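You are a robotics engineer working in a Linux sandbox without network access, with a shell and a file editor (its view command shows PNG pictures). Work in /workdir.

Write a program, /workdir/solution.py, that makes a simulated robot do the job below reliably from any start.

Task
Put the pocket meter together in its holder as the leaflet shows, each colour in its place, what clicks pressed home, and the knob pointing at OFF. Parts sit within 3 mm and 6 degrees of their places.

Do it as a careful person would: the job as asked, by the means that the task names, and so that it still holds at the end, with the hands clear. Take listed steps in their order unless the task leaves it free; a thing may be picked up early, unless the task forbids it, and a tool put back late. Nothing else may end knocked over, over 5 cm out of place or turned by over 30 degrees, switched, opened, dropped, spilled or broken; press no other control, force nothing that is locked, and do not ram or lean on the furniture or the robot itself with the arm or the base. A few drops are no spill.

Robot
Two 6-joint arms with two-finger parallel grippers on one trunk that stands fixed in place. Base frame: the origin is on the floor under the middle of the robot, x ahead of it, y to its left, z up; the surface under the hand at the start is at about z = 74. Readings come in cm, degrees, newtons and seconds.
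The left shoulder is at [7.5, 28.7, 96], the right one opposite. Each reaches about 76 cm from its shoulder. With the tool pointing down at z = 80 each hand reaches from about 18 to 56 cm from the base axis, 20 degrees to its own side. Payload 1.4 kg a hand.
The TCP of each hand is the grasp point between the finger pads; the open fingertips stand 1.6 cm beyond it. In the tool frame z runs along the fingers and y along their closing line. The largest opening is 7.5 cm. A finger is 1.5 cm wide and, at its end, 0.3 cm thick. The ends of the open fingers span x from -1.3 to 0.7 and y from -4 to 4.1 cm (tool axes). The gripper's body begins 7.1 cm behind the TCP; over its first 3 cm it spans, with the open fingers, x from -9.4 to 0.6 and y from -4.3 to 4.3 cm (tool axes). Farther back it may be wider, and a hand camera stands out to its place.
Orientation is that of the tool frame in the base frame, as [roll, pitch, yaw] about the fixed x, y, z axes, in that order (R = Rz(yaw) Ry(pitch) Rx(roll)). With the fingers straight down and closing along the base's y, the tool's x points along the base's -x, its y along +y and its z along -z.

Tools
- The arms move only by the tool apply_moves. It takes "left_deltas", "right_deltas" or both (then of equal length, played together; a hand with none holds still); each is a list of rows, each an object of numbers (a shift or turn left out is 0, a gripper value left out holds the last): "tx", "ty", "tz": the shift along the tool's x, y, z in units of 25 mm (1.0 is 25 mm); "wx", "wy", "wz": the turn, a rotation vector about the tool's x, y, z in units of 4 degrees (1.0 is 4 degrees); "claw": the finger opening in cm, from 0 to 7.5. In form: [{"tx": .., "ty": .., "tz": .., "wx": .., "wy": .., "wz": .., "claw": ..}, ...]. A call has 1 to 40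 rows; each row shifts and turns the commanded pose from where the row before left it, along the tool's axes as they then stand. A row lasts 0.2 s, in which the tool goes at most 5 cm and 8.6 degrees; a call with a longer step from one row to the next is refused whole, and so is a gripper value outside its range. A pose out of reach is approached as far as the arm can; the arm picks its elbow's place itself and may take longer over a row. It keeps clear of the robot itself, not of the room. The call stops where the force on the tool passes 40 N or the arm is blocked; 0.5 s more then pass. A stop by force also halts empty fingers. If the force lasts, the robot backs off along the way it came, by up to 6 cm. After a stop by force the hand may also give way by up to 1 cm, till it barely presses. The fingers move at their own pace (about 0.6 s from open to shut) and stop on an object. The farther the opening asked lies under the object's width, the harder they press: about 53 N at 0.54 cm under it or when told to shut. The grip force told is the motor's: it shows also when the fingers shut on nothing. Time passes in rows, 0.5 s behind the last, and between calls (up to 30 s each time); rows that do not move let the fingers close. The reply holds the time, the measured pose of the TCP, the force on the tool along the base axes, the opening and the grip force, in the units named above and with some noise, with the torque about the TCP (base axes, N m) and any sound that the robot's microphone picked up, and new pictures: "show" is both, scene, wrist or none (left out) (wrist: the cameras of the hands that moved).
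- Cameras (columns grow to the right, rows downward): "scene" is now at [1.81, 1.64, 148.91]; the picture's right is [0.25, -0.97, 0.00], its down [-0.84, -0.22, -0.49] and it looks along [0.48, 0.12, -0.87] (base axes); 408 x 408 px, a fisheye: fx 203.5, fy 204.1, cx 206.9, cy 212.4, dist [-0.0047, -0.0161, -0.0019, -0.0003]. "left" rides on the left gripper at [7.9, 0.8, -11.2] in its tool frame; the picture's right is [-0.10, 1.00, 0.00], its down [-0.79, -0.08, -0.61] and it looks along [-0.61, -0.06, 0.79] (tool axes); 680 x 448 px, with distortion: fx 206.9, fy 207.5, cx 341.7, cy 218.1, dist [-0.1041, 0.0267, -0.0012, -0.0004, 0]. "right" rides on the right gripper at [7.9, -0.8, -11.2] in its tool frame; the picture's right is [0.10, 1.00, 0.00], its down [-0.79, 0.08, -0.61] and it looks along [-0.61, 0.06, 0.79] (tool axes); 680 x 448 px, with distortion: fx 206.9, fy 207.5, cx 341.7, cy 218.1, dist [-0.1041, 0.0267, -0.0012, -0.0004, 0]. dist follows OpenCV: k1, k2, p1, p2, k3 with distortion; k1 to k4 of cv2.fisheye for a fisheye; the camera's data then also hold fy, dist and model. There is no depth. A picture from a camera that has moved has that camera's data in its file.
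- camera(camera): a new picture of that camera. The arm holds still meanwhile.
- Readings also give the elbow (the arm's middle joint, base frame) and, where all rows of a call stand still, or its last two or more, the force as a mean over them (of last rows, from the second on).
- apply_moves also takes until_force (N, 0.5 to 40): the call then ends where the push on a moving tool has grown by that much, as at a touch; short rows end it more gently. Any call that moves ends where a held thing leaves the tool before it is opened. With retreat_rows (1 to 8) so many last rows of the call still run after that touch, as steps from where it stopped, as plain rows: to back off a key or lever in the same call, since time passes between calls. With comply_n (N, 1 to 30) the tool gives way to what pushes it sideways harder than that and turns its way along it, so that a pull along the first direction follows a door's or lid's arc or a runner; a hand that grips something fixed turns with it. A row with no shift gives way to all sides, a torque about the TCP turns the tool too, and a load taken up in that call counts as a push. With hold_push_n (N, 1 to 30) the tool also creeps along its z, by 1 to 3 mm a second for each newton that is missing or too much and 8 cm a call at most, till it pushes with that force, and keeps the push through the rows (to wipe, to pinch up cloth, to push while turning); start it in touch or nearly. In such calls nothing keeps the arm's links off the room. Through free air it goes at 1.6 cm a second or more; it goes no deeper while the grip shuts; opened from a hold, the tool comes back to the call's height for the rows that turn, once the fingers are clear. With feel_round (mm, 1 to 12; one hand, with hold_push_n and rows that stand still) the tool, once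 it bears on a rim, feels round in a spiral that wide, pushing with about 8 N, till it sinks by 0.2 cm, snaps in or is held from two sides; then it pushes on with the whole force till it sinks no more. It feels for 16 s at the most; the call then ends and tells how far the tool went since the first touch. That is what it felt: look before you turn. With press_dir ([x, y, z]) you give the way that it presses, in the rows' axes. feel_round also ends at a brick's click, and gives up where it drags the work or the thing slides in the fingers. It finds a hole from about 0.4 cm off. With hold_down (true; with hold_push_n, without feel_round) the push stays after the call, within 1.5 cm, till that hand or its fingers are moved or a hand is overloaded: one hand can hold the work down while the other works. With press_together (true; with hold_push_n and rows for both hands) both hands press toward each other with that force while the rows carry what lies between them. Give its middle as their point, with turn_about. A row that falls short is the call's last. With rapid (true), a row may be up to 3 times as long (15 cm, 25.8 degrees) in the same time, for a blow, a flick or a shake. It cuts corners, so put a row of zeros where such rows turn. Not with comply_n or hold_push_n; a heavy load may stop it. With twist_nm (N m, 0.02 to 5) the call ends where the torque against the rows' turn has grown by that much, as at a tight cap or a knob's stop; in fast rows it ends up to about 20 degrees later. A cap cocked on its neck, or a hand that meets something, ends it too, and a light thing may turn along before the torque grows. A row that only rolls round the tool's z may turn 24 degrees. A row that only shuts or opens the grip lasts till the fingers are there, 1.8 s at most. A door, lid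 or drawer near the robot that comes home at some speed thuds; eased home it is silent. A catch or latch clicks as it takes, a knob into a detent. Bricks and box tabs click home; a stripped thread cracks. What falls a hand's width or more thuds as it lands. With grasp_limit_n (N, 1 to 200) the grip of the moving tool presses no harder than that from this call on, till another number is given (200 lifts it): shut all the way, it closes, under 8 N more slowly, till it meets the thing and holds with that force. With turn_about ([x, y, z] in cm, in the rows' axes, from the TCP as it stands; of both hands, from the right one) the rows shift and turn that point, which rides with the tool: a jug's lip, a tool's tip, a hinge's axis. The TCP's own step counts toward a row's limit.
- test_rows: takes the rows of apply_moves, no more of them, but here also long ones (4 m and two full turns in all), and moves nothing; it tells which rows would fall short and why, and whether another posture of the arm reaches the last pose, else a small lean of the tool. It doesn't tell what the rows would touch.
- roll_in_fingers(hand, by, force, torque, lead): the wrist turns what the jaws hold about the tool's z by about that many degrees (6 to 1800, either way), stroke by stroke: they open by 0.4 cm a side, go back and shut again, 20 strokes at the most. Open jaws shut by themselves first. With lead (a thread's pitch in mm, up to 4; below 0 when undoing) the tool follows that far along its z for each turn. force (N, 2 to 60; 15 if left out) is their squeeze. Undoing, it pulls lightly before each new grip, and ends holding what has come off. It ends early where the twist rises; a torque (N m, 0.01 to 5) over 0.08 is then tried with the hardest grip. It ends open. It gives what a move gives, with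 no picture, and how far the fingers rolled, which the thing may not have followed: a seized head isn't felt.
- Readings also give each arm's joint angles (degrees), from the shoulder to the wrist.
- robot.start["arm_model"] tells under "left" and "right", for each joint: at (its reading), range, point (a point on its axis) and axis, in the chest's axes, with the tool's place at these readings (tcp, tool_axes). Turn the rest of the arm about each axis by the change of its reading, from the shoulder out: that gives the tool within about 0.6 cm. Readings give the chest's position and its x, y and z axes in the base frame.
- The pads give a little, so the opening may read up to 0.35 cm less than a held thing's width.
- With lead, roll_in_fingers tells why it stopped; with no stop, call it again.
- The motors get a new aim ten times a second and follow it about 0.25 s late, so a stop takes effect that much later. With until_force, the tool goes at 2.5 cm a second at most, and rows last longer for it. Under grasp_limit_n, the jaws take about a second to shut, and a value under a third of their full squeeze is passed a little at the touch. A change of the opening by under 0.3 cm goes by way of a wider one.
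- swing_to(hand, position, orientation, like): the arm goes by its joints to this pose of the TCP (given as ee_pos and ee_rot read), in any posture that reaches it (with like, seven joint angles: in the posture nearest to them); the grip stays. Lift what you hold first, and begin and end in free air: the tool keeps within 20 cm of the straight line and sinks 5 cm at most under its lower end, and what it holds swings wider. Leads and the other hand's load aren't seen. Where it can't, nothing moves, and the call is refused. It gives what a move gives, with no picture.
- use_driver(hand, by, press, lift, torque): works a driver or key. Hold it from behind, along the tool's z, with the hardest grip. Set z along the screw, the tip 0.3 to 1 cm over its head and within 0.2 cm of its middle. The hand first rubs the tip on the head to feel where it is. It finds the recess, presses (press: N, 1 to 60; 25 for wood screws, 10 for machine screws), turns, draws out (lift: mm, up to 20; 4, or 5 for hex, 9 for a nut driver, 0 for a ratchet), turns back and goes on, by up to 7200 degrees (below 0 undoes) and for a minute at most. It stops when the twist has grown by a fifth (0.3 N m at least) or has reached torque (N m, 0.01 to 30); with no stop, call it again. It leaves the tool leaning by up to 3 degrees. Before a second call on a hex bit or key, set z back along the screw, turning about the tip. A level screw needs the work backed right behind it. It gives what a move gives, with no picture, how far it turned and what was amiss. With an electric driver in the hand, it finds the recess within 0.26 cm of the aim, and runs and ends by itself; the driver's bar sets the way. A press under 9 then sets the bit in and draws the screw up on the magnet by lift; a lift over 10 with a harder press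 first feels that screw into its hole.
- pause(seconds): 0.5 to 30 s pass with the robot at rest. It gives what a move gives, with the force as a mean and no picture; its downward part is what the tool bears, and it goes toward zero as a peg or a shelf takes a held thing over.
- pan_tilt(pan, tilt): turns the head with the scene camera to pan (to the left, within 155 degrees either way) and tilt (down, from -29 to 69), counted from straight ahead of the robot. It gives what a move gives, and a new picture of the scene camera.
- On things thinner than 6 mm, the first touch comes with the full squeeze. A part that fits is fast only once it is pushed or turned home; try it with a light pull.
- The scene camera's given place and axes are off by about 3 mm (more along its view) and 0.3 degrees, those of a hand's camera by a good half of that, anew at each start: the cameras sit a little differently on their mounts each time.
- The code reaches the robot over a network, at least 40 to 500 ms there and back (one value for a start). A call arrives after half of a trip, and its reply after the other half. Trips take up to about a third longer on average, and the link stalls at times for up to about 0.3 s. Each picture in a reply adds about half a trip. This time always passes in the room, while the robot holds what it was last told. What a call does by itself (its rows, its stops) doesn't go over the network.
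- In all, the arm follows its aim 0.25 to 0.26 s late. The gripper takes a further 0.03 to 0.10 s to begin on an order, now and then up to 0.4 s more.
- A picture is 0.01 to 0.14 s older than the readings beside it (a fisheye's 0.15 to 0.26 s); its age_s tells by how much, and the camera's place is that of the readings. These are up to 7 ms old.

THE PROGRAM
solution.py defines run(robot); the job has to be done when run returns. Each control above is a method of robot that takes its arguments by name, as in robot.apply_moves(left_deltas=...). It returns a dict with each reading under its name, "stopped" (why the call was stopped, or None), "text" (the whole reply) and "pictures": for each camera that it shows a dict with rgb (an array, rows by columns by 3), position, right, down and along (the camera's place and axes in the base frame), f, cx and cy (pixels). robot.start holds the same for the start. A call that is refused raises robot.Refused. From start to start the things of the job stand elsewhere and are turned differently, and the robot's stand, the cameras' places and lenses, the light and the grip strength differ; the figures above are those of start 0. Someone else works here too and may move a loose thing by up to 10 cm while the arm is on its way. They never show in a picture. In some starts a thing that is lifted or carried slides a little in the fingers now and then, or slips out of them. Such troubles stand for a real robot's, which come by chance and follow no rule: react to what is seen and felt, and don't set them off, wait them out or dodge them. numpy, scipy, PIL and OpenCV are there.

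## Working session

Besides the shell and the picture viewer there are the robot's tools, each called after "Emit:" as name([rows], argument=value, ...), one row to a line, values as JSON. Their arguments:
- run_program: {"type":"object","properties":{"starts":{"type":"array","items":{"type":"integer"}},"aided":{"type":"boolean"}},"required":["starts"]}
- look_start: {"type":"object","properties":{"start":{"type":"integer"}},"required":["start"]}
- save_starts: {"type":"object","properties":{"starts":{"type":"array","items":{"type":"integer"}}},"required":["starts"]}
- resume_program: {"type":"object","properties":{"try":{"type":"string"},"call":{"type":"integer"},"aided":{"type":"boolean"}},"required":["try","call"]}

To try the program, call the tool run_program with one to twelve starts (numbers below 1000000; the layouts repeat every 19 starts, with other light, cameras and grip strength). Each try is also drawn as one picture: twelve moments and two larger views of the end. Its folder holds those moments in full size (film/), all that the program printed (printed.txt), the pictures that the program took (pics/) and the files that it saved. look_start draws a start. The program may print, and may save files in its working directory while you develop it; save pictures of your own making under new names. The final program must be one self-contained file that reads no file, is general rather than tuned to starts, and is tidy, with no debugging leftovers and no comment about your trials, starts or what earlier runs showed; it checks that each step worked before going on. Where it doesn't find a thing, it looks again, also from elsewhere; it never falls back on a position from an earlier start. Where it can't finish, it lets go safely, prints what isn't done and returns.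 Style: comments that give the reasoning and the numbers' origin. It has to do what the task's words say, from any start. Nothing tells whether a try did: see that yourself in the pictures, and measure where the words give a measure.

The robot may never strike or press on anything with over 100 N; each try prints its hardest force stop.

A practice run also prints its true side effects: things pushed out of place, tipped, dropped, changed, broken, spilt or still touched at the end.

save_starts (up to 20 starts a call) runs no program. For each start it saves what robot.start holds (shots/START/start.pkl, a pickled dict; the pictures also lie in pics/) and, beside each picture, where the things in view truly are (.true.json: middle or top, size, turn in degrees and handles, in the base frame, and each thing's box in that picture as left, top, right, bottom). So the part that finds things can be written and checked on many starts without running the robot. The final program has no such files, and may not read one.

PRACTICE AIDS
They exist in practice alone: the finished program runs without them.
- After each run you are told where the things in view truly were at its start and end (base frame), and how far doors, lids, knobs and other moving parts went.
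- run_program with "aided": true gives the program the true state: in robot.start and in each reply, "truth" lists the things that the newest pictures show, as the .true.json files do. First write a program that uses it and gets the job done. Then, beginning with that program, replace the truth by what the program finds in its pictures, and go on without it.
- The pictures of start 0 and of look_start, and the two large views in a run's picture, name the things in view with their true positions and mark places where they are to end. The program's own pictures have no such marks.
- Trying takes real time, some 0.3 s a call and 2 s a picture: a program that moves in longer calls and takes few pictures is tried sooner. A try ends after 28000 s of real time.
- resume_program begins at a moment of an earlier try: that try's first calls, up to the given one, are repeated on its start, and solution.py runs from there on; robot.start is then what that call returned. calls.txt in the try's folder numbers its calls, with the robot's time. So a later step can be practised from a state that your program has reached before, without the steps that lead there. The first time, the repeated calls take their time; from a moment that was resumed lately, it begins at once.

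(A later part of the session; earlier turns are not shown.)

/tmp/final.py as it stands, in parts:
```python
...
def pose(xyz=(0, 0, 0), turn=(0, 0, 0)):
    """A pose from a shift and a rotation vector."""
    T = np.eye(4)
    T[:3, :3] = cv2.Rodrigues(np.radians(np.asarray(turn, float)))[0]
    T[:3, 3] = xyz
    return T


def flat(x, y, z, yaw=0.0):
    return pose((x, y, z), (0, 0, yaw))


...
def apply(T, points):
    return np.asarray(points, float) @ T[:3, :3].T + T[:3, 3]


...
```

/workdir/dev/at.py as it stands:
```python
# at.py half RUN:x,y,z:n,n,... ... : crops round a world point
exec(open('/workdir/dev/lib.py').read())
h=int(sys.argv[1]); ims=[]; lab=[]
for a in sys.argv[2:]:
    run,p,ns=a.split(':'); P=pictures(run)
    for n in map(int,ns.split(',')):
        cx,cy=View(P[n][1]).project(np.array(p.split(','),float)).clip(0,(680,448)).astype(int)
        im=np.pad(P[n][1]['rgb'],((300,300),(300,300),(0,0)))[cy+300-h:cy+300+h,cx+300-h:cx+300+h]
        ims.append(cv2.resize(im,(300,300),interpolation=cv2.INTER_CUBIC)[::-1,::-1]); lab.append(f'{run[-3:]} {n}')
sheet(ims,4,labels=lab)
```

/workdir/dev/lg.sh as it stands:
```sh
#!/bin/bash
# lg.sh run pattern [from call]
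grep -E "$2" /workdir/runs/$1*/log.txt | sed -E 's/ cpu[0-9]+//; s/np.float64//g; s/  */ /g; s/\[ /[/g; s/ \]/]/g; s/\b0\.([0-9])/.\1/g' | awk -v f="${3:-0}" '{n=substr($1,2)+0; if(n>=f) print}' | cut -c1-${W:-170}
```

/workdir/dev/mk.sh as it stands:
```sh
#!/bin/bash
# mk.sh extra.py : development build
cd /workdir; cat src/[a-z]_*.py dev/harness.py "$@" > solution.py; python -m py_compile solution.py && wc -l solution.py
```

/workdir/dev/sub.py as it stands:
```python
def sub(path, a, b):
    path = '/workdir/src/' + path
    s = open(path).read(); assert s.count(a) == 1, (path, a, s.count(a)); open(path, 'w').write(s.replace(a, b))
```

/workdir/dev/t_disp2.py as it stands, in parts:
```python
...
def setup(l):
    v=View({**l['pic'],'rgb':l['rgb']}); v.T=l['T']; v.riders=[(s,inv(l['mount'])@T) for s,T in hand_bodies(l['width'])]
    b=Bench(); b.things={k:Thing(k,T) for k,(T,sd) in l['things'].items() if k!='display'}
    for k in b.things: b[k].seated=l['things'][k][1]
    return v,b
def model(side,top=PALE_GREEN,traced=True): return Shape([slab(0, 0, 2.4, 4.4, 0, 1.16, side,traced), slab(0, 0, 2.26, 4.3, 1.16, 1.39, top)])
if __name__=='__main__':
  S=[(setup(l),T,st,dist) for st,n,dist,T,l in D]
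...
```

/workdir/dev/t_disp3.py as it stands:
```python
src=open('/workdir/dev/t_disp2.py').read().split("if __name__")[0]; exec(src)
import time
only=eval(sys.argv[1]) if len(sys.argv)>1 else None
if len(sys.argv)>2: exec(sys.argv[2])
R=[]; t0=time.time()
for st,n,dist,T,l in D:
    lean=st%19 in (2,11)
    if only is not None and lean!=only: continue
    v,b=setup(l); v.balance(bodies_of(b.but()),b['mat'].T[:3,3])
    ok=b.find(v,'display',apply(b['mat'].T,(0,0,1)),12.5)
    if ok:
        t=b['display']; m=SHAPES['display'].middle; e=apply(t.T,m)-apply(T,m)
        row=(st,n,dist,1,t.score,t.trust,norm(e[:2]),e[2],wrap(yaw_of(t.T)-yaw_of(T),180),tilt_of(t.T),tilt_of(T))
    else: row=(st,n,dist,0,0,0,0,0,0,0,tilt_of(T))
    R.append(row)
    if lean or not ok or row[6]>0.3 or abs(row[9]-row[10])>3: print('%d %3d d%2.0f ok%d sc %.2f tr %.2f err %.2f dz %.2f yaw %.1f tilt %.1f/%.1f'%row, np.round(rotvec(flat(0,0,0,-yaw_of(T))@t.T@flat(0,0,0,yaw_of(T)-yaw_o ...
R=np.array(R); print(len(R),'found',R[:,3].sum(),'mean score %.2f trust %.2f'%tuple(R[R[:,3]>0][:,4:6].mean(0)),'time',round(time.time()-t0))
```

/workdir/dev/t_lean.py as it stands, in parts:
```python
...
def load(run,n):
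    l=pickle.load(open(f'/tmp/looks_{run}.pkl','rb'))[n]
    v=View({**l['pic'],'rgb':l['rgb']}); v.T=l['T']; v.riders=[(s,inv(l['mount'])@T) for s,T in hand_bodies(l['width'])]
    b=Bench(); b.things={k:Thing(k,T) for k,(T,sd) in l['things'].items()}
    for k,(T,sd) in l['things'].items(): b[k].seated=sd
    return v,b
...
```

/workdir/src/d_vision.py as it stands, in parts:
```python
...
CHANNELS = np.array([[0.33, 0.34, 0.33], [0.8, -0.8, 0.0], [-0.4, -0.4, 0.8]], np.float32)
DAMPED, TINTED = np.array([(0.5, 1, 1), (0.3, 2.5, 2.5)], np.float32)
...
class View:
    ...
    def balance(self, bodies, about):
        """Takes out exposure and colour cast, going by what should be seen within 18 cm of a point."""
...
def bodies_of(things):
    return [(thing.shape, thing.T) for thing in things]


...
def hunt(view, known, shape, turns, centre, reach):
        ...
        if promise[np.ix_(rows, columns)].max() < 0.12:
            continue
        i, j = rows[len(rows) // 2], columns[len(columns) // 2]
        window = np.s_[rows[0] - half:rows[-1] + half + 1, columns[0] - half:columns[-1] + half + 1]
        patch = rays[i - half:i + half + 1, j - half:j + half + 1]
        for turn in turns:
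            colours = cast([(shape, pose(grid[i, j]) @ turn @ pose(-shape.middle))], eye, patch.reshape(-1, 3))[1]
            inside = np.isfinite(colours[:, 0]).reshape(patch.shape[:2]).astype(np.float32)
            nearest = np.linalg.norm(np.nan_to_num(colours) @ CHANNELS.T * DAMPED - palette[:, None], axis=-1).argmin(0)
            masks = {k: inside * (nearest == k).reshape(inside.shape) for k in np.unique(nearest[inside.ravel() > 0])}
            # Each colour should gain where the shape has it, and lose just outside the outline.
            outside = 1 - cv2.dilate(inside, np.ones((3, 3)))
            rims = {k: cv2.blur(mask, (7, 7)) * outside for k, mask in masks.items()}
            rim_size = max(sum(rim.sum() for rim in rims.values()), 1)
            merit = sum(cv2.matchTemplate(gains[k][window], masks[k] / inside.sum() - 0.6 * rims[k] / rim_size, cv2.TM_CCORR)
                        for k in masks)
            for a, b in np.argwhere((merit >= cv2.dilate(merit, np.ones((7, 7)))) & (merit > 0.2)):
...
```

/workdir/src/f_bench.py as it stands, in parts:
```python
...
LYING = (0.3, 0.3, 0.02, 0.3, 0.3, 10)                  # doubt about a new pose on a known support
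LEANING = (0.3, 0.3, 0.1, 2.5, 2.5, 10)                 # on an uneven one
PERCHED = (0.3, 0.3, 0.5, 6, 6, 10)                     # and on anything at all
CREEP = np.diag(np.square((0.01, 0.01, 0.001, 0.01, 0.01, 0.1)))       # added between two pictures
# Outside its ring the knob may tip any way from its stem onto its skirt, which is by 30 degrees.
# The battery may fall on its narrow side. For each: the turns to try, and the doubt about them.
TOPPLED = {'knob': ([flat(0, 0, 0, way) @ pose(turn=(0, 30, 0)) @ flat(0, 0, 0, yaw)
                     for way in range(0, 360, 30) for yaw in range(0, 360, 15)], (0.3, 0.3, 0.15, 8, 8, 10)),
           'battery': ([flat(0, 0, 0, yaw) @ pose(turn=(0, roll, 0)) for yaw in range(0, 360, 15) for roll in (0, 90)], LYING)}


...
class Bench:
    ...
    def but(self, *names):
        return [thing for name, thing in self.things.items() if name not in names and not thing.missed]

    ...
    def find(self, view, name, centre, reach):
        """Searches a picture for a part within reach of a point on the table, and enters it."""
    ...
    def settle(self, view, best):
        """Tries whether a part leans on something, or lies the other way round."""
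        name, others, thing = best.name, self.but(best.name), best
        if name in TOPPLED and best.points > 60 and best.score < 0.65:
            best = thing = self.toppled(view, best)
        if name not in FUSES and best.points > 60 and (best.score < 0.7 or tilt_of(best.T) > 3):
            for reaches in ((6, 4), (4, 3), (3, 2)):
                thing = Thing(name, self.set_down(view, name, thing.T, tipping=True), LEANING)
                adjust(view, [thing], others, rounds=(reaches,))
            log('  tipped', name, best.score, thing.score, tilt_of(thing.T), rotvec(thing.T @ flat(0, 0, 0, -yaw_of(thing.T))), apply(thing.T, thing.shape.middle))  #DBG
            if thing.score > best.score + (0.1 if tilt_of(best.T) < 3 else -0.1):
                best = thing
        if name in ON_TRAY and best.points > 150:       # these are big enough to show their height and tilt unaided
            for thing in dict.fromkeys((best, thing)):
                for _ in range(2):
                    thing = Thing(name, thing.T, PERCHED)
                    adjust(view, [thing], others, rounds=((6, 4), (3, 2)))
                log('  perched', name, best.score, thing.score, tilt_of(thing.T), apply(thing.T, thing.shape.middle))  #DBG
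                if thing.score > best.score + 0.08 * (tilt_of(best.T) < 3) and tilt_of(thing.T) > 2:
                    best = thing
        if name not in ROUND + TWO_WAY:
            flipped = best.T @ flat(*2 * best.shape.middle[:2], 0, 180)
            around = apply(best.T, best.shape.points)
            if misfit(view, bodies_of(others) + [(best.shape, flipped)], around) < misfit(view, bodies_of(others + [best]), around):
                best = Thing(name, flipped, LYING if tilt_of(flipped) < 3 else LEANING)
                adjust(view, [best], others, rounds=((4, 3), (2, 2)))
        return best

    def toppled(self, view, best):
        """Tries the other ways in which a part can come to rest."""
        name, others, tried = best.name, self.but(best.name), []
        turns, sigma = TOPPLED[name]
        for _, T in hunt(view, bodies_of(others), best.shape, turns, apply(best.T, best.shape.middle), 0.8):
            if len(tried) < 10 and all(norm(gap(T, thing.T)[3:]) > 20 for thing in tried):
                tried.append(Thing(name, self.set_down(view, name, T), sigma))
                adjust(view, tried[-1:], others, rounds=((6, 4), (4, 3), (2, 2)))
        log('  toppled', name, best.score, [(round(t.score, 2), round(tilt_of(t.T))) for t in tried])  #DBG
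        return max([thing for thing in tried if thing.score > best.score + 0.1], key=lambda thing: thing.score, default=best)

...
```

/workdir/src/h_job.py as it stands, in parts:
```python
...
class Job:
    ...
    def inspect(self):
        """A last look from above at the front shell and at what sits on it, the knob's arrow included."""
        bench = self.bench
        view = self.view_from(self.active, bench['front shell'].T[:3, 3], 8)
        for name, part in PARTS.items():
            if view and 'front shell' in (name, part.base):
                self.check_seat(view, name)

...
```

```bash
cd /workdir && export OMP_NUM_THREADS=1 OPENBLAS_NUM_THREADS=1 && python - <<'E'
exec(open('dev/sub.py').read())
sub('d_vision.py',"np.nan_to_num(colours) @ CHANNELS.T * DAMPED - palette","np.nan_to_num(colours) @ channels - palette")
sub('f_bench.py',"""# The battery may fall on its narrow side. For each: the turns to try, and the doubt about them.
TOPPLED = {'knob': ([flat(0, 0, 0, way) @ pose(turn=(0, 30, 0)) @ flat(0, 0, 0, yaw)
                     for way in range(0, 360, 30) for yaw in range(0, 360, 15)], (0.3, 0.3, 0.15, 8, 8, 10)),
           'battery': ([flat(0, 0, 0, yaw) @ pose(turn=(0, roll, 0)) for yaw in range(0, 360, 15) for roll in (0, 90)], LYING)}
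""","""# The battery may fall on its narrow side, and the display lean on the ring by some 15 degrees.
# For each: the score under which to try that, how far round to look, the turns, and the doubt about them.
TOPPLED = {'knob': (0.65, 0.8, [flat(0, 0, 0, way) @ pose(turn=(0, 30, 0)) @ flat(0, 0, 0, yaw)
                                for way in range(0, 360, 30) for yaw in range(0, 360, 15)], TIPPED),
           'battery': (0.65, 0.8, [flat(0, 0, 0, yaw) @ pose(turn=(0, roll, 0))
                                   for yaw in range(0, 360, 15) for roll in (0, 90)], LYING),
           'display': (0.76, 2.7, [flat(0, 0, 0, way) @ pose(turn=(0, 15, 0)) @ flat(0, 0, 0, yaw)
                                   for way in range(0, 360, 45) for yaw in range(0, 180, 15)], TIPPED)}
""")
sub('f_bench.py',"""PERCHED = (0.3""","""TIPPED = (0.3, 0.3, 0.15, 8, 8, 10)                     # with only a guess at the way it leans
PERCHED = (0.3""")
sub('f_bench.py',"best.points > 60 and best.score < 0.65:","best.points > 60 and best.score < TOPPLED[name][0]:")
sub('f_bench.py',"turns, sigma = TOPPLED[name]","_, reach, turns, sigma = TOPPLED[name]")
sub('f_bench.py',"apply(best.T, best.shape.middle), 0.8):","apply(best.T, best.shape.middle), reach):")
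E
grep -n TOPPLED src/*.py | grep -v f_bench; python dev/t_disp3.py
```

```text
325  12 d28 ok1 sc 0.73 tr 1.17 err 0.12 dz -0.09 yaw 2.1 tilt 17.0/16.2 [  8. -15.]
325  16 d26 ok1 sc 0.80 tr 1.30 err 0.08 dz -0.10 yaw -0.2 tilt 14.5/16.2 [  9. -11.]
325 113 d30 ok1 sc 0.87 tr 1.13 err 0.08 dz -0.08 yaw -1.6 tilt 15.6/16.2 [ 10. -12.]
325 137 d22 ok1 sc 0.85 tr 1.21 err 0.12 dz -0.11 yaw -0.0 tilt 14.6/16.2 [  9. -11.]
325 139 d19 ok1 sc 0.82 tr 1.12 err 0.14 dz -0.08 yaw 1.2 tilt 14.6/16.2 [  8. -12.]
325 176 d27 ok1 sc 0.81 tr 1.16 err 0.15 dz -0.08 yaw 3.5 tilt 15.5/16.2 [  7. -14.]
325 194 d27 ok1 sc 0.74 tr 1.17 err 0.08 dz -0.11 yaw -0.3 tilt 14.5/16.2 [  9. -11.]
325 196 d31 ok1 sc 0.88 tr 1.11 err 0.15 dz 0.14 yaw -0.0 tilt 16.9/16.2 [  9. -14.]
325 198 d24 ok1 sc 0.80 tr 1.24 err 0.04 dz -0.11 yaw -0.3 tilt 15.0/16.2 [  8. -13.]
332 174 d16 ok0 sc 0.00 tr 0.00 err 0.00 dz 0.00 yaw 0.0 tilt 0.0/0.0 
334  12 d28 ok1 sc 0.82 tr 1.28 err 0.07 dz -0.07 yaw -0.2 tilt 14.8/14.0 [-15.  -1.]
334  14 d32 ok1 sc 0.78 tr 1.28 err 0.02 dz -0.05 yaw -1.4 tilt 13.8/14.0 [-14.  -2.]
334  16 d26 ok1 sc 0.82 tr 1.42 err 0.04 dz -0.07 yaw -0.8 tilt 14.4/14.0 [-14.  -0.]
334  65 d29 ok1 sc 0.85 tr 1.31 err 0.23 dz -0.08 yaw -0.8 tilt 14.3/14.0 [-14.  -0.]
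334  67 d27 ok1 sc 0.84 tr 1.25 err 0.37 dz -0.10 yaw -1.7 tilt 14.2/14.0 [-14.   1.]
334  88 d30 ok1 sc 0.73 tr 1.17 err 0.24 dz -0.10 yaw -0.4 tilt 14.4/14.0 [-14.  -1.]
334  90 d29 ok0 sc 0.00 tr 0.00 err 0.00 dz 0.00 yaw 0.0 tilt 0.0/14.0 
334 108 d31 ok1 sc 0.81 tr 1.18 err 0.20 dz -0.08 yaw 0.4 tilt 14.9/14.0 [-15.   0.]
334 111 d26 ok1 sc 0.84 tr 1.26 err 0.06 dz -0.03 yaw -1.0 tilt 14.5/14.0 [-14.  -1.]
334 132 d19 ok1 sc 0.82 tr 1.43 err 0.08 dz -0.09 yaw -0.1 tilt 14.4/14.0 [-14.   1.]
334 134 d16 ok1 sc 0.85 tr 1.39 err 0.11 dz -0.06 yaw -0.4 tilt 14.4/14.0 [-14.   1.]
334 155 d21 ok1 sc 0.84 tr 1.41 err 0.08 dz -0.06 yaw -0.1 tilt 14.5/14.0 [-14.   2.]
334 157 d17 ok1 sc 0.85 tr 1.36 err 0.14 dz -0.08 yaw -0.1 tilt 14.2/14.0 [-14.   1.]
334 176 d25 ok1 sc 0.72 tr 1.25 err 0.09 dz -0.08 yaw -1.3 tilt 13.0/14.0 [-13.   0.]
334 179 d19 ok1 sc 0.75 tr 1.27 err 0.07 dz 0.01 yaw 0.1 tilt 14.3/14.0 [-14.  -0.]
334 181 d16 ok1 sc 0.58 tr 0.89 err 0.03 dz -0.03 yaw -1.2 tilt 13.3/14.0 [-13.  -2.]
67 found 65.0 mean score 0.82 trust 1.27 time 61
```

```bash
cd /workdir && export OMP_NUM_THREADS=1 OPENBLAS_NUM_THREADS=1 && cat > dev/t_disp4.py <<'E'
src=open('/workdir/dev/t_disp2.py').read().split("if __name__")[0]; exec(src)
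import time; t0=time.time(); cnt=0
for f in sorted(glob.glob('/tmp/looks_043*.pkl'))[:8]:
    L=pickle.load(open(f,'rb'))
    late=[n for n,l in L.items() if 'front shell' in l['things'] and l['things']['front shell'][1] and not l['held']][::4]
    for n in late[:4]:
        v,b=setup(L[n]); v.balance(bodies_of(b.but()),b['mat'].T[:3,3]); cnt+=1
        if b.find(v,'display',apply(b['mat'].T,(0,0,1)),12.5): print(f[-12:],n,'FALSE',b['display'].score,b['display'].trust,b['display'].T[:3,3])
print(cnt,time.time()-t0)
E
python dev/t_disp4.py; bash dev/mk.sh dev/main.py; cat dev/cfg.json
```

```text
0 0.5987675189971924
2067 solution.py
{}
```

Emit:
run_program(starts=[344,353,342,363])

```text
start 344: the program ran to its end; ended at 521 s after 319 calls; force stops 0; side effects: none; picture: runs/044_start344/film.png
truly, at the start (base frame, cm): meter board middle [31.8, 20.7, 77.1], turned -87.0 degrees; display block middle [41.6, -15.8, 76.1], turned 21.0 degrees; switch rotor middle [41.3, -3.0, 75.5], turned 38.0 degrees; block battery middle [46.0, -5.1, 75.6], turned -91.0 degrees; white fuse middle [29.5, -7.5, 75.9], turned -91.0 degrees; orange fuse middle [29.6, -3.5, 75.9], turned -91.0 degrees; white button middle [32.8, -18.2, 75.5], turned 70.0 degrees; black button middle [33.4, -6.3, 75.5], turned 87.0 degrees; meter front shell middle [31.4, 29.4, 75.7], turned -87.0 degrees; range knob middle [39.2, -9.1, 75.9], turned -126.0 degrees; black socket collar middle [32.8, -13.5, 75.3], turned 59.0 degrees; red socket collar middle [34.1, -10.0, 75.3], turned -91.0 degrees; meter back shell middle [38.5, 8.0, 75.8], turned -90.0 degrees; parts board middle [37.6, -9.7, 75.0], turned -91.0 degrees; parts board middle [31.6, 25.2, 74.9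], turned -87.0 degrees; folded grey t-shirt middle [36.9, -38.7, 76.9], turned -89.0 degrees
truly, at the end (base frame, cm): meter board middle [38.4, 8.0, 77.9], turned -90.0 degrees; display block middle [42.6, 8.0, 77.5], turned 90.0 degrees; white button middle [45.0, 9.3, 78.3], turned 102.0 degrees; black button middle [45.0, 6.7, 78.3], turned 117.0 degrees; meter front shell middle [38.5, 8.0, 77.7], turned -90.0 degrees; range knob middle [39.1, 8.0, 79.0], turned -90.0 degrees; black socket collar middle [31.9, 9.3, 79.1], turned 91.0 degrees; red socket collar middle [31.9, 6.7, 79.1], turned -78.0 degrees; folded grey t-shirt middle [36.9, -38.7, 76.9], turned -89.0 degrees; remote control middle [24.5, -60.5, 74.8], turned -88.0 degrees; folded grey t-shirt middle [37.6, -38.4, 74.9], turned -91.0 degrees; mended tuner middle [40.4, -60.0, 74.9], turned -2.0 degrees; parts board middle [31.6, 25.2, 74.9], turned -87.0 degrees; battery pack middle [50.7, -63.0, 74.8], turned -94.0 degrees
The meter is together, with the knob at OFF.

start 353: the program ran to its end; ended at 253 s after 155 calls; force stops 0; side effects: none; picture: runs/044_start353/film.png
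truly, at the start (base frame, cm): meter board middle [50.1, 8.2, 77.1], turned -97.0 degrees; display block middle [50.9, -25.8, 76.0], turned 103.0 degrees; switch rotor middle [51.1, -13.4, 75.5], turned -97.0 degrees; block battery middle [57.3, -14.4, 75.6], turned -97.0 degrees; white fuse middle [40.6, -15.1, 75.9], turned -97.0 degrees; orange fuse middle [41.1, -11.1, 75.9], turned -97.0 degrees; white button middle [41.4, -23.8, 75.5], turned -150.0 degrees; meter front shell middle [51.1, 16.9, 75.7], turned -97.0 degrees; range knob middle [45.6, -17.4, 75.9], turned 120.0 degrees; black socket collar middle [38.5, -24.8, 75.3], turned 79.0 degrees; red socket collar middle [40.6, -20.1, 75.3], turned -163.0 degrees; meter back shell middle [48.5, -2.0, 75.8], turned -90.0 degrees; parts board middle [50.6, 12.7, 74.9], turned -97.0 degrees; parts board middle [48.5, -18.1, 75.0], turned -97.0 degrees; folded grey t-shirt middle [46.9, -48.7, 76.9], turned -89.0 degrees; folded grey t-shirt middle [47.6, -48.4, 74.9], turned -91.0 degrees
truly, at the end (base frame, cm): meter board middle [48.6, -2.0, 77.9], turned -90.0 degrees; display block middle [50.9, -25.9, 76.0], turned 103.0 degrees; switch rotor middle [51.1, -13.5, 75.5], turned -97.0 degrees; white fuse middle [40.6, -15.2, 75.9], turned -97.0 degrees; orange fuse middle [41.1, -11.2, 75.9], turned -97.0 degrees; white button middle [41.4, -24.0, 75.5], turned -149.0 degrees; black button middle [49.9, -19.9, 75.5], turned 103.0 degrees; meter front shell middle [51.1, 16.9, 75.7], turned -97.0 degrees; range knob middle [45.5, -17.5, 75.9], turned 120.0 degrees; black socket collar middle [38.5, -24.9, 75.3], turned 79.0 degrees; red socket collar middle [40.6, -20.3, 75.3], turned -163.0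 degrees; folded grey t-shirt middle [46.9, -48.7, 76.9], turned -89.0 degrees; folded grey t-shirt middle [47.6, -48.4, 74.9], turned -91.0 degrees; remote control middle [34.5, -70.5, 74.8], turned -88.0 degrees; mended tuner middle [50.3, -70.0, 74.9], turned -2.0 degrees; parts board middle [48.5, -18.2, 75.0], turned -97.0 degrees
Stopped at white fuse: it could not be gripped.
Not in place: white fuse, orange fuse, white button, black button, rotor, display, front shell, knob, black collar, red collar.

start 342: the program ran to its end; ended at 679 s after 400 calls; force stops 0; side effects: none; picture: runs/044_start342/film.png
truly, at the start (base frame, cm): meter board middle [52.6, 20.1, 77.1], turned -84.0 degrees; display block middle [54.9, -2.6, 75.5], turned 58.0 degrees; switch rotor middle [48.5, -9.8, 75.5], turned -81.0 degrees; block battery middle [44.7, -3.9, 75.6], turned -67.0 degrees; white fuse middle [39.8, -8.0, 75.9], turned -87.0 degrees; orange fuse middle [39.6, -4.0, 75.9], turned -87.0 degrees; white button middle [37.3, -10.8, 75.5], turned -28.0 degrees; black button middle [42.1, -10.2, 75.5], turned -180.0 degrees; meter front shell middle [51.6, 28.8, 75.7], turned -84.0 degrees; range knob middle [50.5, -14.9, 76.0], turned -87.0 degrees; black socket collar middle [58.8, -9.1, 75.3], turned 147.0 degrees; red socket collar middle [54.2, -16.9, 75.3], turned -162.0 degrees; parts board middle [48.1, -9.5, 75.0], turned -87.0 degrees; meter back shell middle [48.5, 8.0, 75.8], turned -90.0 degrees; folded grey t-shirt middle [46.9, -38.7, 76.9], turned -89.0 degrees; folded grey t-shirt middle [47.6, -38.4, 74.9], turned -91.0 degrees
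truly, at the end (base frame, cm): meter board middle [48.5, 8.0, 77.9], turned -90.0 degrees; display block middle [52.7, 8.0, 77.5], turned 90.0 degrees; switch rotor middle [49.1, 8.0, 77.5], turned -65.0 degrees; white button middle [55.1, 9.3, 78.3], turned -1.0 degrees; black button middle [55.1, 6.7, 78.3], turned -150.0 degrees; meter front shell middle [48.5, 8.0, 77.7], turned -90.0 degrees; range knob middle [49.1, 8.0, 79.0], turned -90.0 degrees; black socket collar middle [41.9, 9.3, 79.1], turned 179.0 degrees; red socket collar middle [41.9, 6.7, 79.1], turned -119.0 degrees; remote control middle [34.5, -60.5, 74.8], turned -88.0 degrees; folded grey t-shirt middle [46.9, -38.7, 76.9], turned -89.0 degrees; folded grey t-shirt middle [47.6, -38.4, 74.9], turned -91.0 degrees; mended tuner middle [50.3, -60.0, 74.9], turned -2.0 degrees; parts board middle [52.1, 24.6, 74.9], turned -84.0 degrees
The meter is together, with the knob at OFF.

start 363: the program ran to its end; ended at 563 s after 315 calls; force stops 0; side effects: none; picture: runs/044_start363/film.png
truly, at the start (base frame, cm): meter board middle [31.8, 20.7, 77.1], turned -87.0 degrees; display block middle [41.6, -15.8, 76.1], turned 21.0 degrees; switch rotor middle [41.3, -3.0, 75.5], turned 38.0 degrees; block battery middle [46.0, -5.2, 75.6], turned -92.0 degrees; white fuse middle [29.5, -7.5, 75.9], turned -92.0 degrees; orange fuse middle [29.6, -3.5, 75.9], turned -92.0 degrees; white button middle [32.8, -18.2, 75.5], turned 70.0 degrees; black button middle [33.4, -6.3, 75.5], turned 87.0 degrees; meter front shell middle [31.4, 29.4, 75.7], turned -87.0 degrees; range knob middle [39.1, -9.1, 75.9], turned -126.0 degrees; black socket collar middle [32.8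, -13.5, 75.3], turned 59.0 degrees; red socket collar middle [34.1, -10.0, 75.3], turned -92.0 degrees; parts board middle [37.6, -9.7, 75.0], turned -92.0 degrees; meter back shell middle [38.5, 8.0, 75.8], turned -90.0 degrees; parts board middle [31.6, 25.2, 74.9], turned -87.0 degrees; folded grey t-shirt middle [36.9, -38.7, 76.9], turned -89.0 degrees
truly, at the end (base frame, cm): meter board middle [38.5, 8.1, 77.9], turned -90.0 degrees; display block middle [42.6, 8.0, 77.5], turned 90.0 degrees; white button middle [45.1, 9.3, 78.3], turned 114.0 degrees; black button middle [45.1, 6.7, 78.3], turned 116.0 degrees; meter front shell middle [38.5, 8.0, 77.7], turned -90.0 degrees; range knob middle [39.1, 8.0, 79.0], turned -90.0 degrees; black socket collar middle [31.9, 9.3, 79.1], turned 91.0 degrees; red socket collar middle [31.9, 6.7, 79.1], turned -79.0 degrees; folded grey t-shirt middle [36.9, -38.7, 76.9], turned -89.0 degrees; remote control middle [24.5, -60.5, 74.8], turned -88.0 degrees; folded grey t-shirt middle [37.6, -38.4, 74.9], turned -91.0 degrees; mended tuner middle [40.3, -60.0, 74.9], turned -2.0 degrees; parts board middle [31.6, 25.2, 74.9], turned -87.0 degrees; battery pack middle [50.7, -63.0, 74.8], turned -94.0 degrees
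The meter is together, with the knob at OFF.
```

```bash
cd /workdir && W=210 dev/lg.sh 044_start353 '.' | tail -75
```

```text
[105 183s] shut 1.17 .6 24.4
[106 185s] PLAN white fuse True ('right', (6.0), 'yaw', 353, 0, 'lean', 8, 1.0, (-.14, 0, 0), array([45.5, -.7, 77.2]))
[107 187s] follow right 7 step [-1.48 -1.37 -13.87 22.02 -3.7 -.82] miss [-.03 -.01 .01 -.92 .03 -.12] sag [.01 -.25 -.16 -.21 .17 .02] drag [.09 .15 -.02 -.21 -.03 -.01]
[109 188s] look right doubt 3.39 score .83 off [.07 .2 .07 -.1 -.22 -.12] {}
[110 191s] follow right 6 step [-.24 4.99 3.83 -9.61 -.15 -.43] miss [.03 .2 -.21 .33 .02 .08] sag [0. -.26 -.16 -.37 .18 -.01] drag [.09 .15 -.02 -.31 -.04 0.]
[111 191s] look right doubt 2.23 score .8 off [.01 .04 .04 0. -.12 .09] {}
[112 193s] follow right 6 step [0. 1.79 0. -1.69 0. 0.] miss [0. -.27 .03 -.07 -.09 .01] sag [.01 -.22 -.2 -.31 .18 .01] drag [.09 .18 -.05 -.35 -.04 -.01]
[112 193s] down [.12 .03 -.05 -.11 -.05 .16]
[112 193s] trim [0. -.07 0. .34 -.05 0.] [0. .05 0. .14 .01 0.]
[113 194s] follow right 3 step [0. 0. 0. .34 0. 0.] miss [0. .01 -.01 .32 .03 -.01] sag [.01 -.27 -.2 -.32 .18 .01] drag [.09 .14 -.05 -.34 -.04 -.01]
[113 194s] trim [0. -.05 0. .32 -.02 0.] [0. .04 0. .14 0. 0.]
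[114 196s] follow right 3 step [0. 0. 0. .32 0. 0.] miss [0. -0. 0. .32 -.03 .01] sag [.01 -.27 -.2 -.22 .18 .01] drag [.09 .14 -.05 -.28 -.04 -.01]
[114 196s] trim [0. -.05 0. .33 -.05 0.] [0. .04 0. .14 .01 0.]
[115 197s] follow right 3 step [0. 0. 0. .33 0. 0.] miss [0. -0. .02 .14 .02 -.01] sag [.01 -.27 -.2 -.11 .18 .01] drag [.09 .14 -.05 -.21 -.04 -.01]
[115 197s] trim [0. -.04 0. .16 -.03 0.] [0. .03 0. .07 .01 0.]
[115 197s] trimmed [.05 .01 -.03 -.15 .11 .16]
[116 198s] shut 1.18 .6 25.6
[117 200s] PLAN white fuse True ('right', (6.9), 'yaw', 353, 0, 'lean', 36, 1.0, (0, 0, 0), array([45.5, -.7, 77.2]))
[118 203s] follow right 11 step [7.37 -23.49 27.06 -27.71 16.09 2.24] miss [.05 .2 .47 .12 -.43 -.06] sag [.01 -.27 -.2 -.08 .18 .01] drag [.09 .14 -.05 -.2 -.04 -.01]
[120 204s] look right doubt 4.05 score .82 off [-.19 .34 -.13 -.01 -.37 .26] {}
[121 206s] follow right 6 step [-.52 7.92 3.14 -10.07 -.7 -.28] miss [-.15 -.11 -.3 .01 -0. -.18] sag [.02 -.23 -.11 -.06 .09 .01] drag [.1 .12 .01 -.21 -.09 -.01]
[122 206s] look right doubt 2.4 score .75 off [.01 .01 .01 -0. -.04 .04] {}
[123 208s] follow right 5 step [-.16 2.13 0. -2.65 0. 0.] miss [.01 -.04 .04 -.03 .01 -0.] sag [-.01 -.25 -.17 -.06 .09 -.03] drag [.11 .11 -.02 -.21 -.09 .01]
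[123 208s] down [.11 .07 .05 .16 -.12 -.13]
[123 208s] trim [0. .01 0. .31 .03 0.] [0. 0. 0. .13 .01 0.]
[124 210s] follow right 3 step [0. 0. 0. .31 0. 0.] miss [0. -0. 0. .31 -.03 .01] sag [-.01 -.26 -.17 -.06 .09 -.03] drag [.11 .1 -.02 -.21 -.09 .01]
[124 210s] trim [0. 0. 0. .31 -0. 0.] [0. 0. 0. .13 0. 0.]
[125 211s] follow right 3 step [0. 0. 0. .31 0. 0.] miss [0. .01 0. .31 .01 -0.] sag [-.01 -.26 -.17 .04 .09 -.03] drag [.11 .1 -.02 -.15 -.09 .01]
[125 211s] trim [0. .02 0. .32 .01 0.] [0. .01 0. .14 0. 0.]
[126 213s] follow right 3 step [0. 0. 0. .32 0. 0.] miss [0. .02 -.02 .31 .02 -0.] sag [-.01 -.26 -.17 .14 .09 -.03] drag [.11 .1 -.02 -.09 -.09 .01]
[126 213s] trim [0. .03 0. .27 .03 0.] [0. .02 0. .11 .01 0.]
[126 213s] trimmed [.1 .06 .06 .15 -.11 -.13]
[127 214s] shut 1.17 .6 22.8
[128 215s] PLAN white fuse True ('right', (9.2), 'yaw', 353, 0, 'lean', 41, 1.0, (0, 0, 0), array([45.5, -.7, 77.2]))
[129 217s] follow right 6 step [1.53 -11.49 1.6 5.78 3.25 -.49] miss [.08 -.09 .43 .22 -.55 -.09] sag [-.01 -.26 -.17 .25 .09 -.03] drag [.11 .1 -.02 -.03 -.09 .01]
[131 218s] look right doubt 2.08 score .79 off [-.03 -.02 -.07 -.02 -.11 -.04] {}
[132 220s] follow right 6 step [.16 8.39 3.14 -10.99 -.57 -.19] miss [.15 .09 -.02 -.42 .22 .11] sag [.01 -.28 -.08 .29 -.02 -.05] drag [.12 .11 .03 -.05 -.16 .02]
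[133 220s] look right doubt 2.45 score .74 off [-0. .04 -.02 .01 -.02 .07] {}
[134 223s] follow right 6 step [0. 2.47 0. -3.19 .25 0.] miss [0. .05 .01 -.28 .17 -0.] sag [.06 -.26 -.09 .2 .03 -.03] drag [.15 .12 .02 -0. -.19 .01]
[134 223s] down [.18 .07 .14 .11 -.07 .1]
[134 223s] trim [0. .07 0. .47 -.09 0.] [0. .05 0. .2 .03 0.]
[135 224s] follow right 3 step [0. 0. 0. .47 0. 0.] miss [0. .01 .02 .08 -0. -0.] sag [.06 -.25 -.09 .15 .06 -.03] drag [.15 .13 .02 .03 -.17 .01]
[135 224s] trim [0. .09 0. .12 -.1 0.] [0. .06 0. .05 .03 0.]
[135 224s] trimmed [.07 .01 .08 -.07 .24 .1]
[136 225s] shut 1.16 .6 23.3
[137 226s] PLAN white fuse True ('right', (12.7), 'yaw', 353, 0, 'lean', 30, 1.0, (0, 0, 0), array([45.5, -.7, 77.2]))
[138 228s] follow right 8 step [-2.76 -6.85 -13.54 29.3 -6.44 .69] miss [-.03 .03 -.27 -.92 .17 .09] sag [.06 -.25 -.09 .17 .06 -.03] drag [.15 .13 .02 .04 -.17 .01]
[140 229s] look right doubt 3.65 score .82 off [-.1 .27 .03 .04 -.21 .14] {}
[141 232s] follow right 6 step [-.39 7.05 2.96 -11.07 0. 0.] miss [-.11 .02 -.12 .06 -0. -.1] sag [.05 -.25 -.14 .01 .1 -.01] drag [.16 .13 .06 -.05 -.19 .02]
[142 232s] look right doubt 2.4 score .75 off [.01 -.02 -.01 .01 -.07 0.] {'rotor': (.38, 33)}
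[142 232s] review rotor .38 .32 [-.02 .03 -0. 0. -0. -0.]
[143 234s] follow right 6 step [0. 2.04 0. -2.39 0. -.19] miss [0. .24 -0. -1.49 -.03 -.18] sag [.03 -.24 -.16 .02 .1 -.01] drag [.17 .14 .04 -.06 -.19 .02]
[143 234s] down [-.25 -.04 .13 -.29 .78 -.07]
[143 234s] trim [0. .38 0. -.93 .24 0.] [0. .27 0. .39 .07 0.]
[144 235s] follow right 3 step [0. .38 0. -.93 0. 0.] miss [0. .37 -.01 -.93 -0. 0.] sag [.03 -.19 -.16 -.14 .1 -.06] drag [.17 .16 .04 .04 -.19 .06]
[144 235s] trim [0. .37 0. -.95 .24 0.] [0. .26 0. .4 .07 0.]
[145 237s] follow right 3 step [0. .37 0. -.95 0. 0.] miss [0. .36 .01 -.93 .03 -.01] sag [.03 -.09 -.16 -.3 .1 -.06] drag [.17 .23 .04 .13 -.19 .06]
[145 237s] trim [0. .37 0. -.91 .27 0.] [0. .26 0. .39 .08 0.]
[146 238s] follow right 3 step [0. .37 0. -.91 0. 0.] miss [0. .35 0. -.91 -.02 0.] sag [.03 .01 -.16 -.46 .1 -.06] drag [.17 .29 .04 .23 -.19 .06]
[146 238s] trim [0. .35 0. -.91 .25 0.] [0. .25 0. .39 .07 0.]
[147 239s] follow right 3 step [0. .35 0. -.91 0. 0.] miss [0. .33 .03 -.91 -.01 0.] sag [.03 .11 -.16 -.62 .1 -.06] drag [.17 .35 .04 .32 -.19 .06]
[147 239s] trim [0. .34 0. -.87 .24 0.] [0. .24 0. .37 .07 0.]
[148 241s] follow right 3 step [0. .34 0. -.87 0. 0.] miss [0. .33 0. -.86 -.07 -.01] sag [.03 .21 -.16 -.78 .1 -.06] drag [.17 .41 .04 .42 -.19 .06]
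[148 241s] trim [0. .33 0. -.86 .17 0.] [0. .24 0. .36 .05 0.]
[149 242s] follow right 3 step [0. .33 0. -.86 0. 0.] miss [0. .33 .01 -.85 -.01 0.] sag [.03 .3 -.16 -.94 .1 -.06] drag [.17 .46 .04 .52 -.19 .06]
[149 242s] trim [0. .33 0. -.85 .17 0.] [0. .24 0. .36 .05 0.]
[150 244s] follow right 3 step [0. .33 0. -.85 0. 0.] miss [0. .32 -.03 -.76 -0. 0.] sag [.03 .4 -.16 -1.1 .1 -.06] drag [.17 .52 .04 .61 -.19 .06]
[150 244s] trim [0. .31 0. -.8 .16 0.] [0. .22 0. .34 .05 0.]
[151 245s] follow right 3 step [0. .31 0. -.8 0. 0.] miss [0. -.89 .01 .9 .03 -.01] sag [.03 .49 -.16 -1.15 .1 -.06] drag [.17 .58 .04 .7 -.19 .06]
[151 245s] trim [0. -.88 0. .92 .19 0.] [0. .64 0. .39 .06 0.]
[152 246s] follow right 3 step [0. -.88 0. .92 0. 0.] miss [0. -.15 .03 .33 -.01 0.] sag [.03 .33 -.16 -.99 .1 -.06] drag [.17 .48 .04 .6 -.19 .06]
[152 246s] trim [0. -.13 0. .38 .18 0.] [0. .1 0. .16 .05 0.]
[152 246s] trimmed [.08 .09 -.05 -.02 .1 -.11]
[153 247s] shut 1.16 .6 23.2
[155 253s] follow right 21 step [-69.53 -21.05 -26.39 73.01 -15.7 -28.15] miss [-.12 -1.21 -.05 .19 -.31 .25] sag [.03 .3 -.16 -.92 .1 -.06] drag [.17 .5 .04 .64 -.19 .06]
```

```bash
cd /workdir && export OMP_NUM_THREADS=1 OPENBLAS_NUM_THREADS=1 && W=230 dev/lg.sh 044_start353 'find|furniture|support|PLAN|shut|look|review' | head -60; python dev/at.py 4 044_start353:40.6,-15.1,75.9:111,122,133 && echo ok
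```

```text
[3 4s] furniture holder .62 .89 [48.86 -1.99 74.] -.0
[3 4s] furniture mat .73 .82 [48.94 -18.08 74.] -6.76
[3 4s] furniture tray .62 .56 [50.87 12.59 74.] -6.76
[3 4s] furniture leaflet .32 .84 [77.56 .34 74.] -6.94
[5 10s] look left doubt 32.87 score .8 off [.27 .8 -.14 .84 2.11 3.16] {}
[7 13s] look left doubt 3.17 score .74 off [.14 -.32 .05 -.07 .18 -.24] {}
[7 13s] find board merit .4 score .69 512 [50.42 8.23 75.83] -6.72 .31 [[.4, .69], [.29, .19], [.28, .19]]
[7 13s] find front shell merit .62 score .9 367 [51.45 16.89 74.86] -6.86 .45 [[.69, .26], [.63, .38], [.62, .89], [.58, .39], [.55, .28]]
[9 18s] look left doubt 4.36 score .83 off [.19 .15 .06 -.12 -.07 .15] {}
[9 18s] find board merit .33 score .66 483 [50.42 8.23 75.83] -6.75 .4 [[.33, .66], [.27, .19], [.26, .19]]
[11 22s] look left doubt 4.56 score .83 off [-.1 -.17 -.09 -.24 .11 -.2] {}
[11 22s] find board merit .47 score .75 535 [50.42 8.23 75.82] -6.8 .19 [[.47, .75], [.36, .21], [.33, .25], [.32, .27], [.27, .25]]
[14 35s] look right doubt 32.56 score .85 off [-.19 .31 .52 -.11 -2.35 2.5] {}
[16 38s] look right doubt 4.17 score .83 off [-.18 -.06 .08 .18 -.13 .01] {}
[16 38s] find battery merit .68 score .88 176 [57.61 -14.4 74.8] -7.29 .25 [[.68, .88], [.48, .56], [.46, .59], [.46, .29], [.4, .27]]
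[16 38s] find rotor merit .97 score .96 122 [51.51 -13.38 74.8] .0 .07 [[.97, .96]]
[16 38s] find knob merit .76 score .91 146 [45.93 -17.41 74.8] -150.96 .05 [[.76, .91], [.73, .71], [.66, .61], [.65, .58], [.65, .58]]
[16 38s] find display merit .45 score .84 177 [51.34 -25.68 75.25] 12.85 14.79 [[.47, .53], [.45, .59], [.4, .23], [.36, .32], [.31, .15]]
[16 38s] find orange fuse merit .51 score .73 60 [41.51 -11.06 75.55] -5.42 .0 [[.53, .7], [.51, .73]]
[16 38s] find white fuse merit .49 score .67 60 [41. -15.04 75.55] -4.69 .01 [[.49, .64], [.43, .64]]
[16 38s] find black collar merit .59 score .8 77 [38.86 -24.74 74.8] -.0 .04 [[.61, .43], [.59, .8]]
[16 38s] find red collar merit .84 score .92 78 [40.96 -20.08 74.8] .0 .05 [[.84, .92]]
[16 38s] find black button merit 1.05 score .96 39 [50.27 -19.88 74.8] -.0 .03 [[1.05, .96]]
[16 38s] find white button merit .56 score .94 57 [41.81 -23.8 74.8] .0 .02 [[.56, .93]]
[16 38s] PLAN battery True ('right', (9.3), 'yaw', 83, 90, 'lean', 30, 1.0, (0, 0, 0), array([45.9, -2. , 74.8]))
[19 48s] look right doubt 5.77 score .85 off [.02 -.65 -.4 .22 -.09 .25] {'display': (.43, 18)}
[21 50s] look right doubt 2.17 score .82 off [.11 -.27 .01 -.12 -.02 -.24] {'display': (.39, 79)}
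[21 50s] review display .39 .52 [-.13 .03 .02 -3.52 2.14 1.37]
[27 61s] shut 2.58 2.62 22.4
[28 61s] look right doubt 1.19 score .79 off [-.04 -0. -0. -.01 .01 .03] {'display': (.49, 86)}
[28 61s] review display .49 .51 [-.08 -.01 -.02 -2.29 .8 .89]
[31 68s] look right doubt 4.61 score .82 off [.13 -.62 -.16 -.34 .1 .11] {}
[33 70s] look right doubt 1.98 score .75 off [-.02 -.07 -.04 -.07 -.02 .03] {}
[35 72s] look right doubt 1.13 score .74 off [.01 -.01 -.01 .01 -.02 0.] {}
[39 76s] look right doubt 1.13 score .73 off [-0. .01 .02 -0. .03 0.] {}
[42 82s] look right doubt 6.68 score .7 off [.08 .15 .02 .49 -.11 .01] {}
[48 91s] look right doubt 1.96 score .77 off [.02 -.01 -.03 .05 -.03 -.02] {}
[48 91s] PLAN board True ('left', (1.1), 'yaw', 323, 330, 'lean', 24, 1.0, (0, 0, 0), array([48.9, -2. , 76.6]))
[52 105s] look left doubt 4.5 score .78 off [.12 .11 -.11 -.05 .1 .09] {}
[54 108s] look left doubt 2.05 score .73 off [0. 0. .02 .04 -.01 -.05] {}
[56 111s] shut .77 .68 29.5
[57 111s] look left doubt 1.2 score .76 off [-0. -0. -.03 .03 -.02 -.02] {}
[60 116s] look left doubt 4.13 score .79 off [-.09 .09 -.18 .24 .05 .02] {}
[62 118s] look left doubt 1.88 score .79 off [.01 .03 -.06 .03 .03 -.01] {'battery': (.28, 11)}
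[65 122s] look left doubt 1.13 score .78 off [-.01 -0. .01 .01 -.01 -.1] {}
[67 125s] look left doubt 6.66 score .8 off [.07 -.03 .11 -.07 -.12 .02] {}
[70 129s] look left doubt 1.93 score .75 off [-.01 -.02 .01 .04 -.02 .06] {}
[70 129s] PLAN white fuse True ('right', (4.7), 'yaw', 353, 0, 'lean', 30, 1.0, (0, 0, 0), array([45.5, -.7, 77.2]))
[74 141s] look right doubt 4.74 score .83 off [-.29 .45 .04 .23 -.46 .23] {}
[76 144s] look right doubt 2.41 score .74 off [-.03 .13 .02 -.01 -.1 .24] {}
[81 151s] shut 1.2 .6 21.7
[82 152s] PLAN white fuse True ('right', (5.3), 'yaw', 353, 0, 'lean', 24, 1.0, (-.07, 0, 0), array([45.5, -.7, 77.2]))
[85 155s] look right doubt 3.25 score .83 off [-.04 .21 .05 .03 -.15 -.1] {}
[87 158s] look right doubt 2.35 score .78 off [-.05 .07 .02 .08 -.05 .13] {}
[96 171s] shut 1.2 .6 22.8
[97 172s] PLAN white fuse True ('right', (5.3), 'yaw', 353, 0, 'lean', 16, 1.0, (-.14, 0, 0), array([45.5, -.7, 77.2]))
[100 176s] look right doubt 3.42 score .81 off [.01 .32 .07 -.05 -.24 -.05] {}
[102 178s] look right doubt 2.3 score .8 off [-0. .03 .01 .07 -.05 .1] {}
[105 183s] shut 1.17 .6 24.4
[106 185s] PLAN white fuse True ('right', (6.0), 'yaw', 353, 0, 'lean', 8, 1.0, (-.14, 0, 0), array([45.5, -.7, 77.2]))
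ok
```

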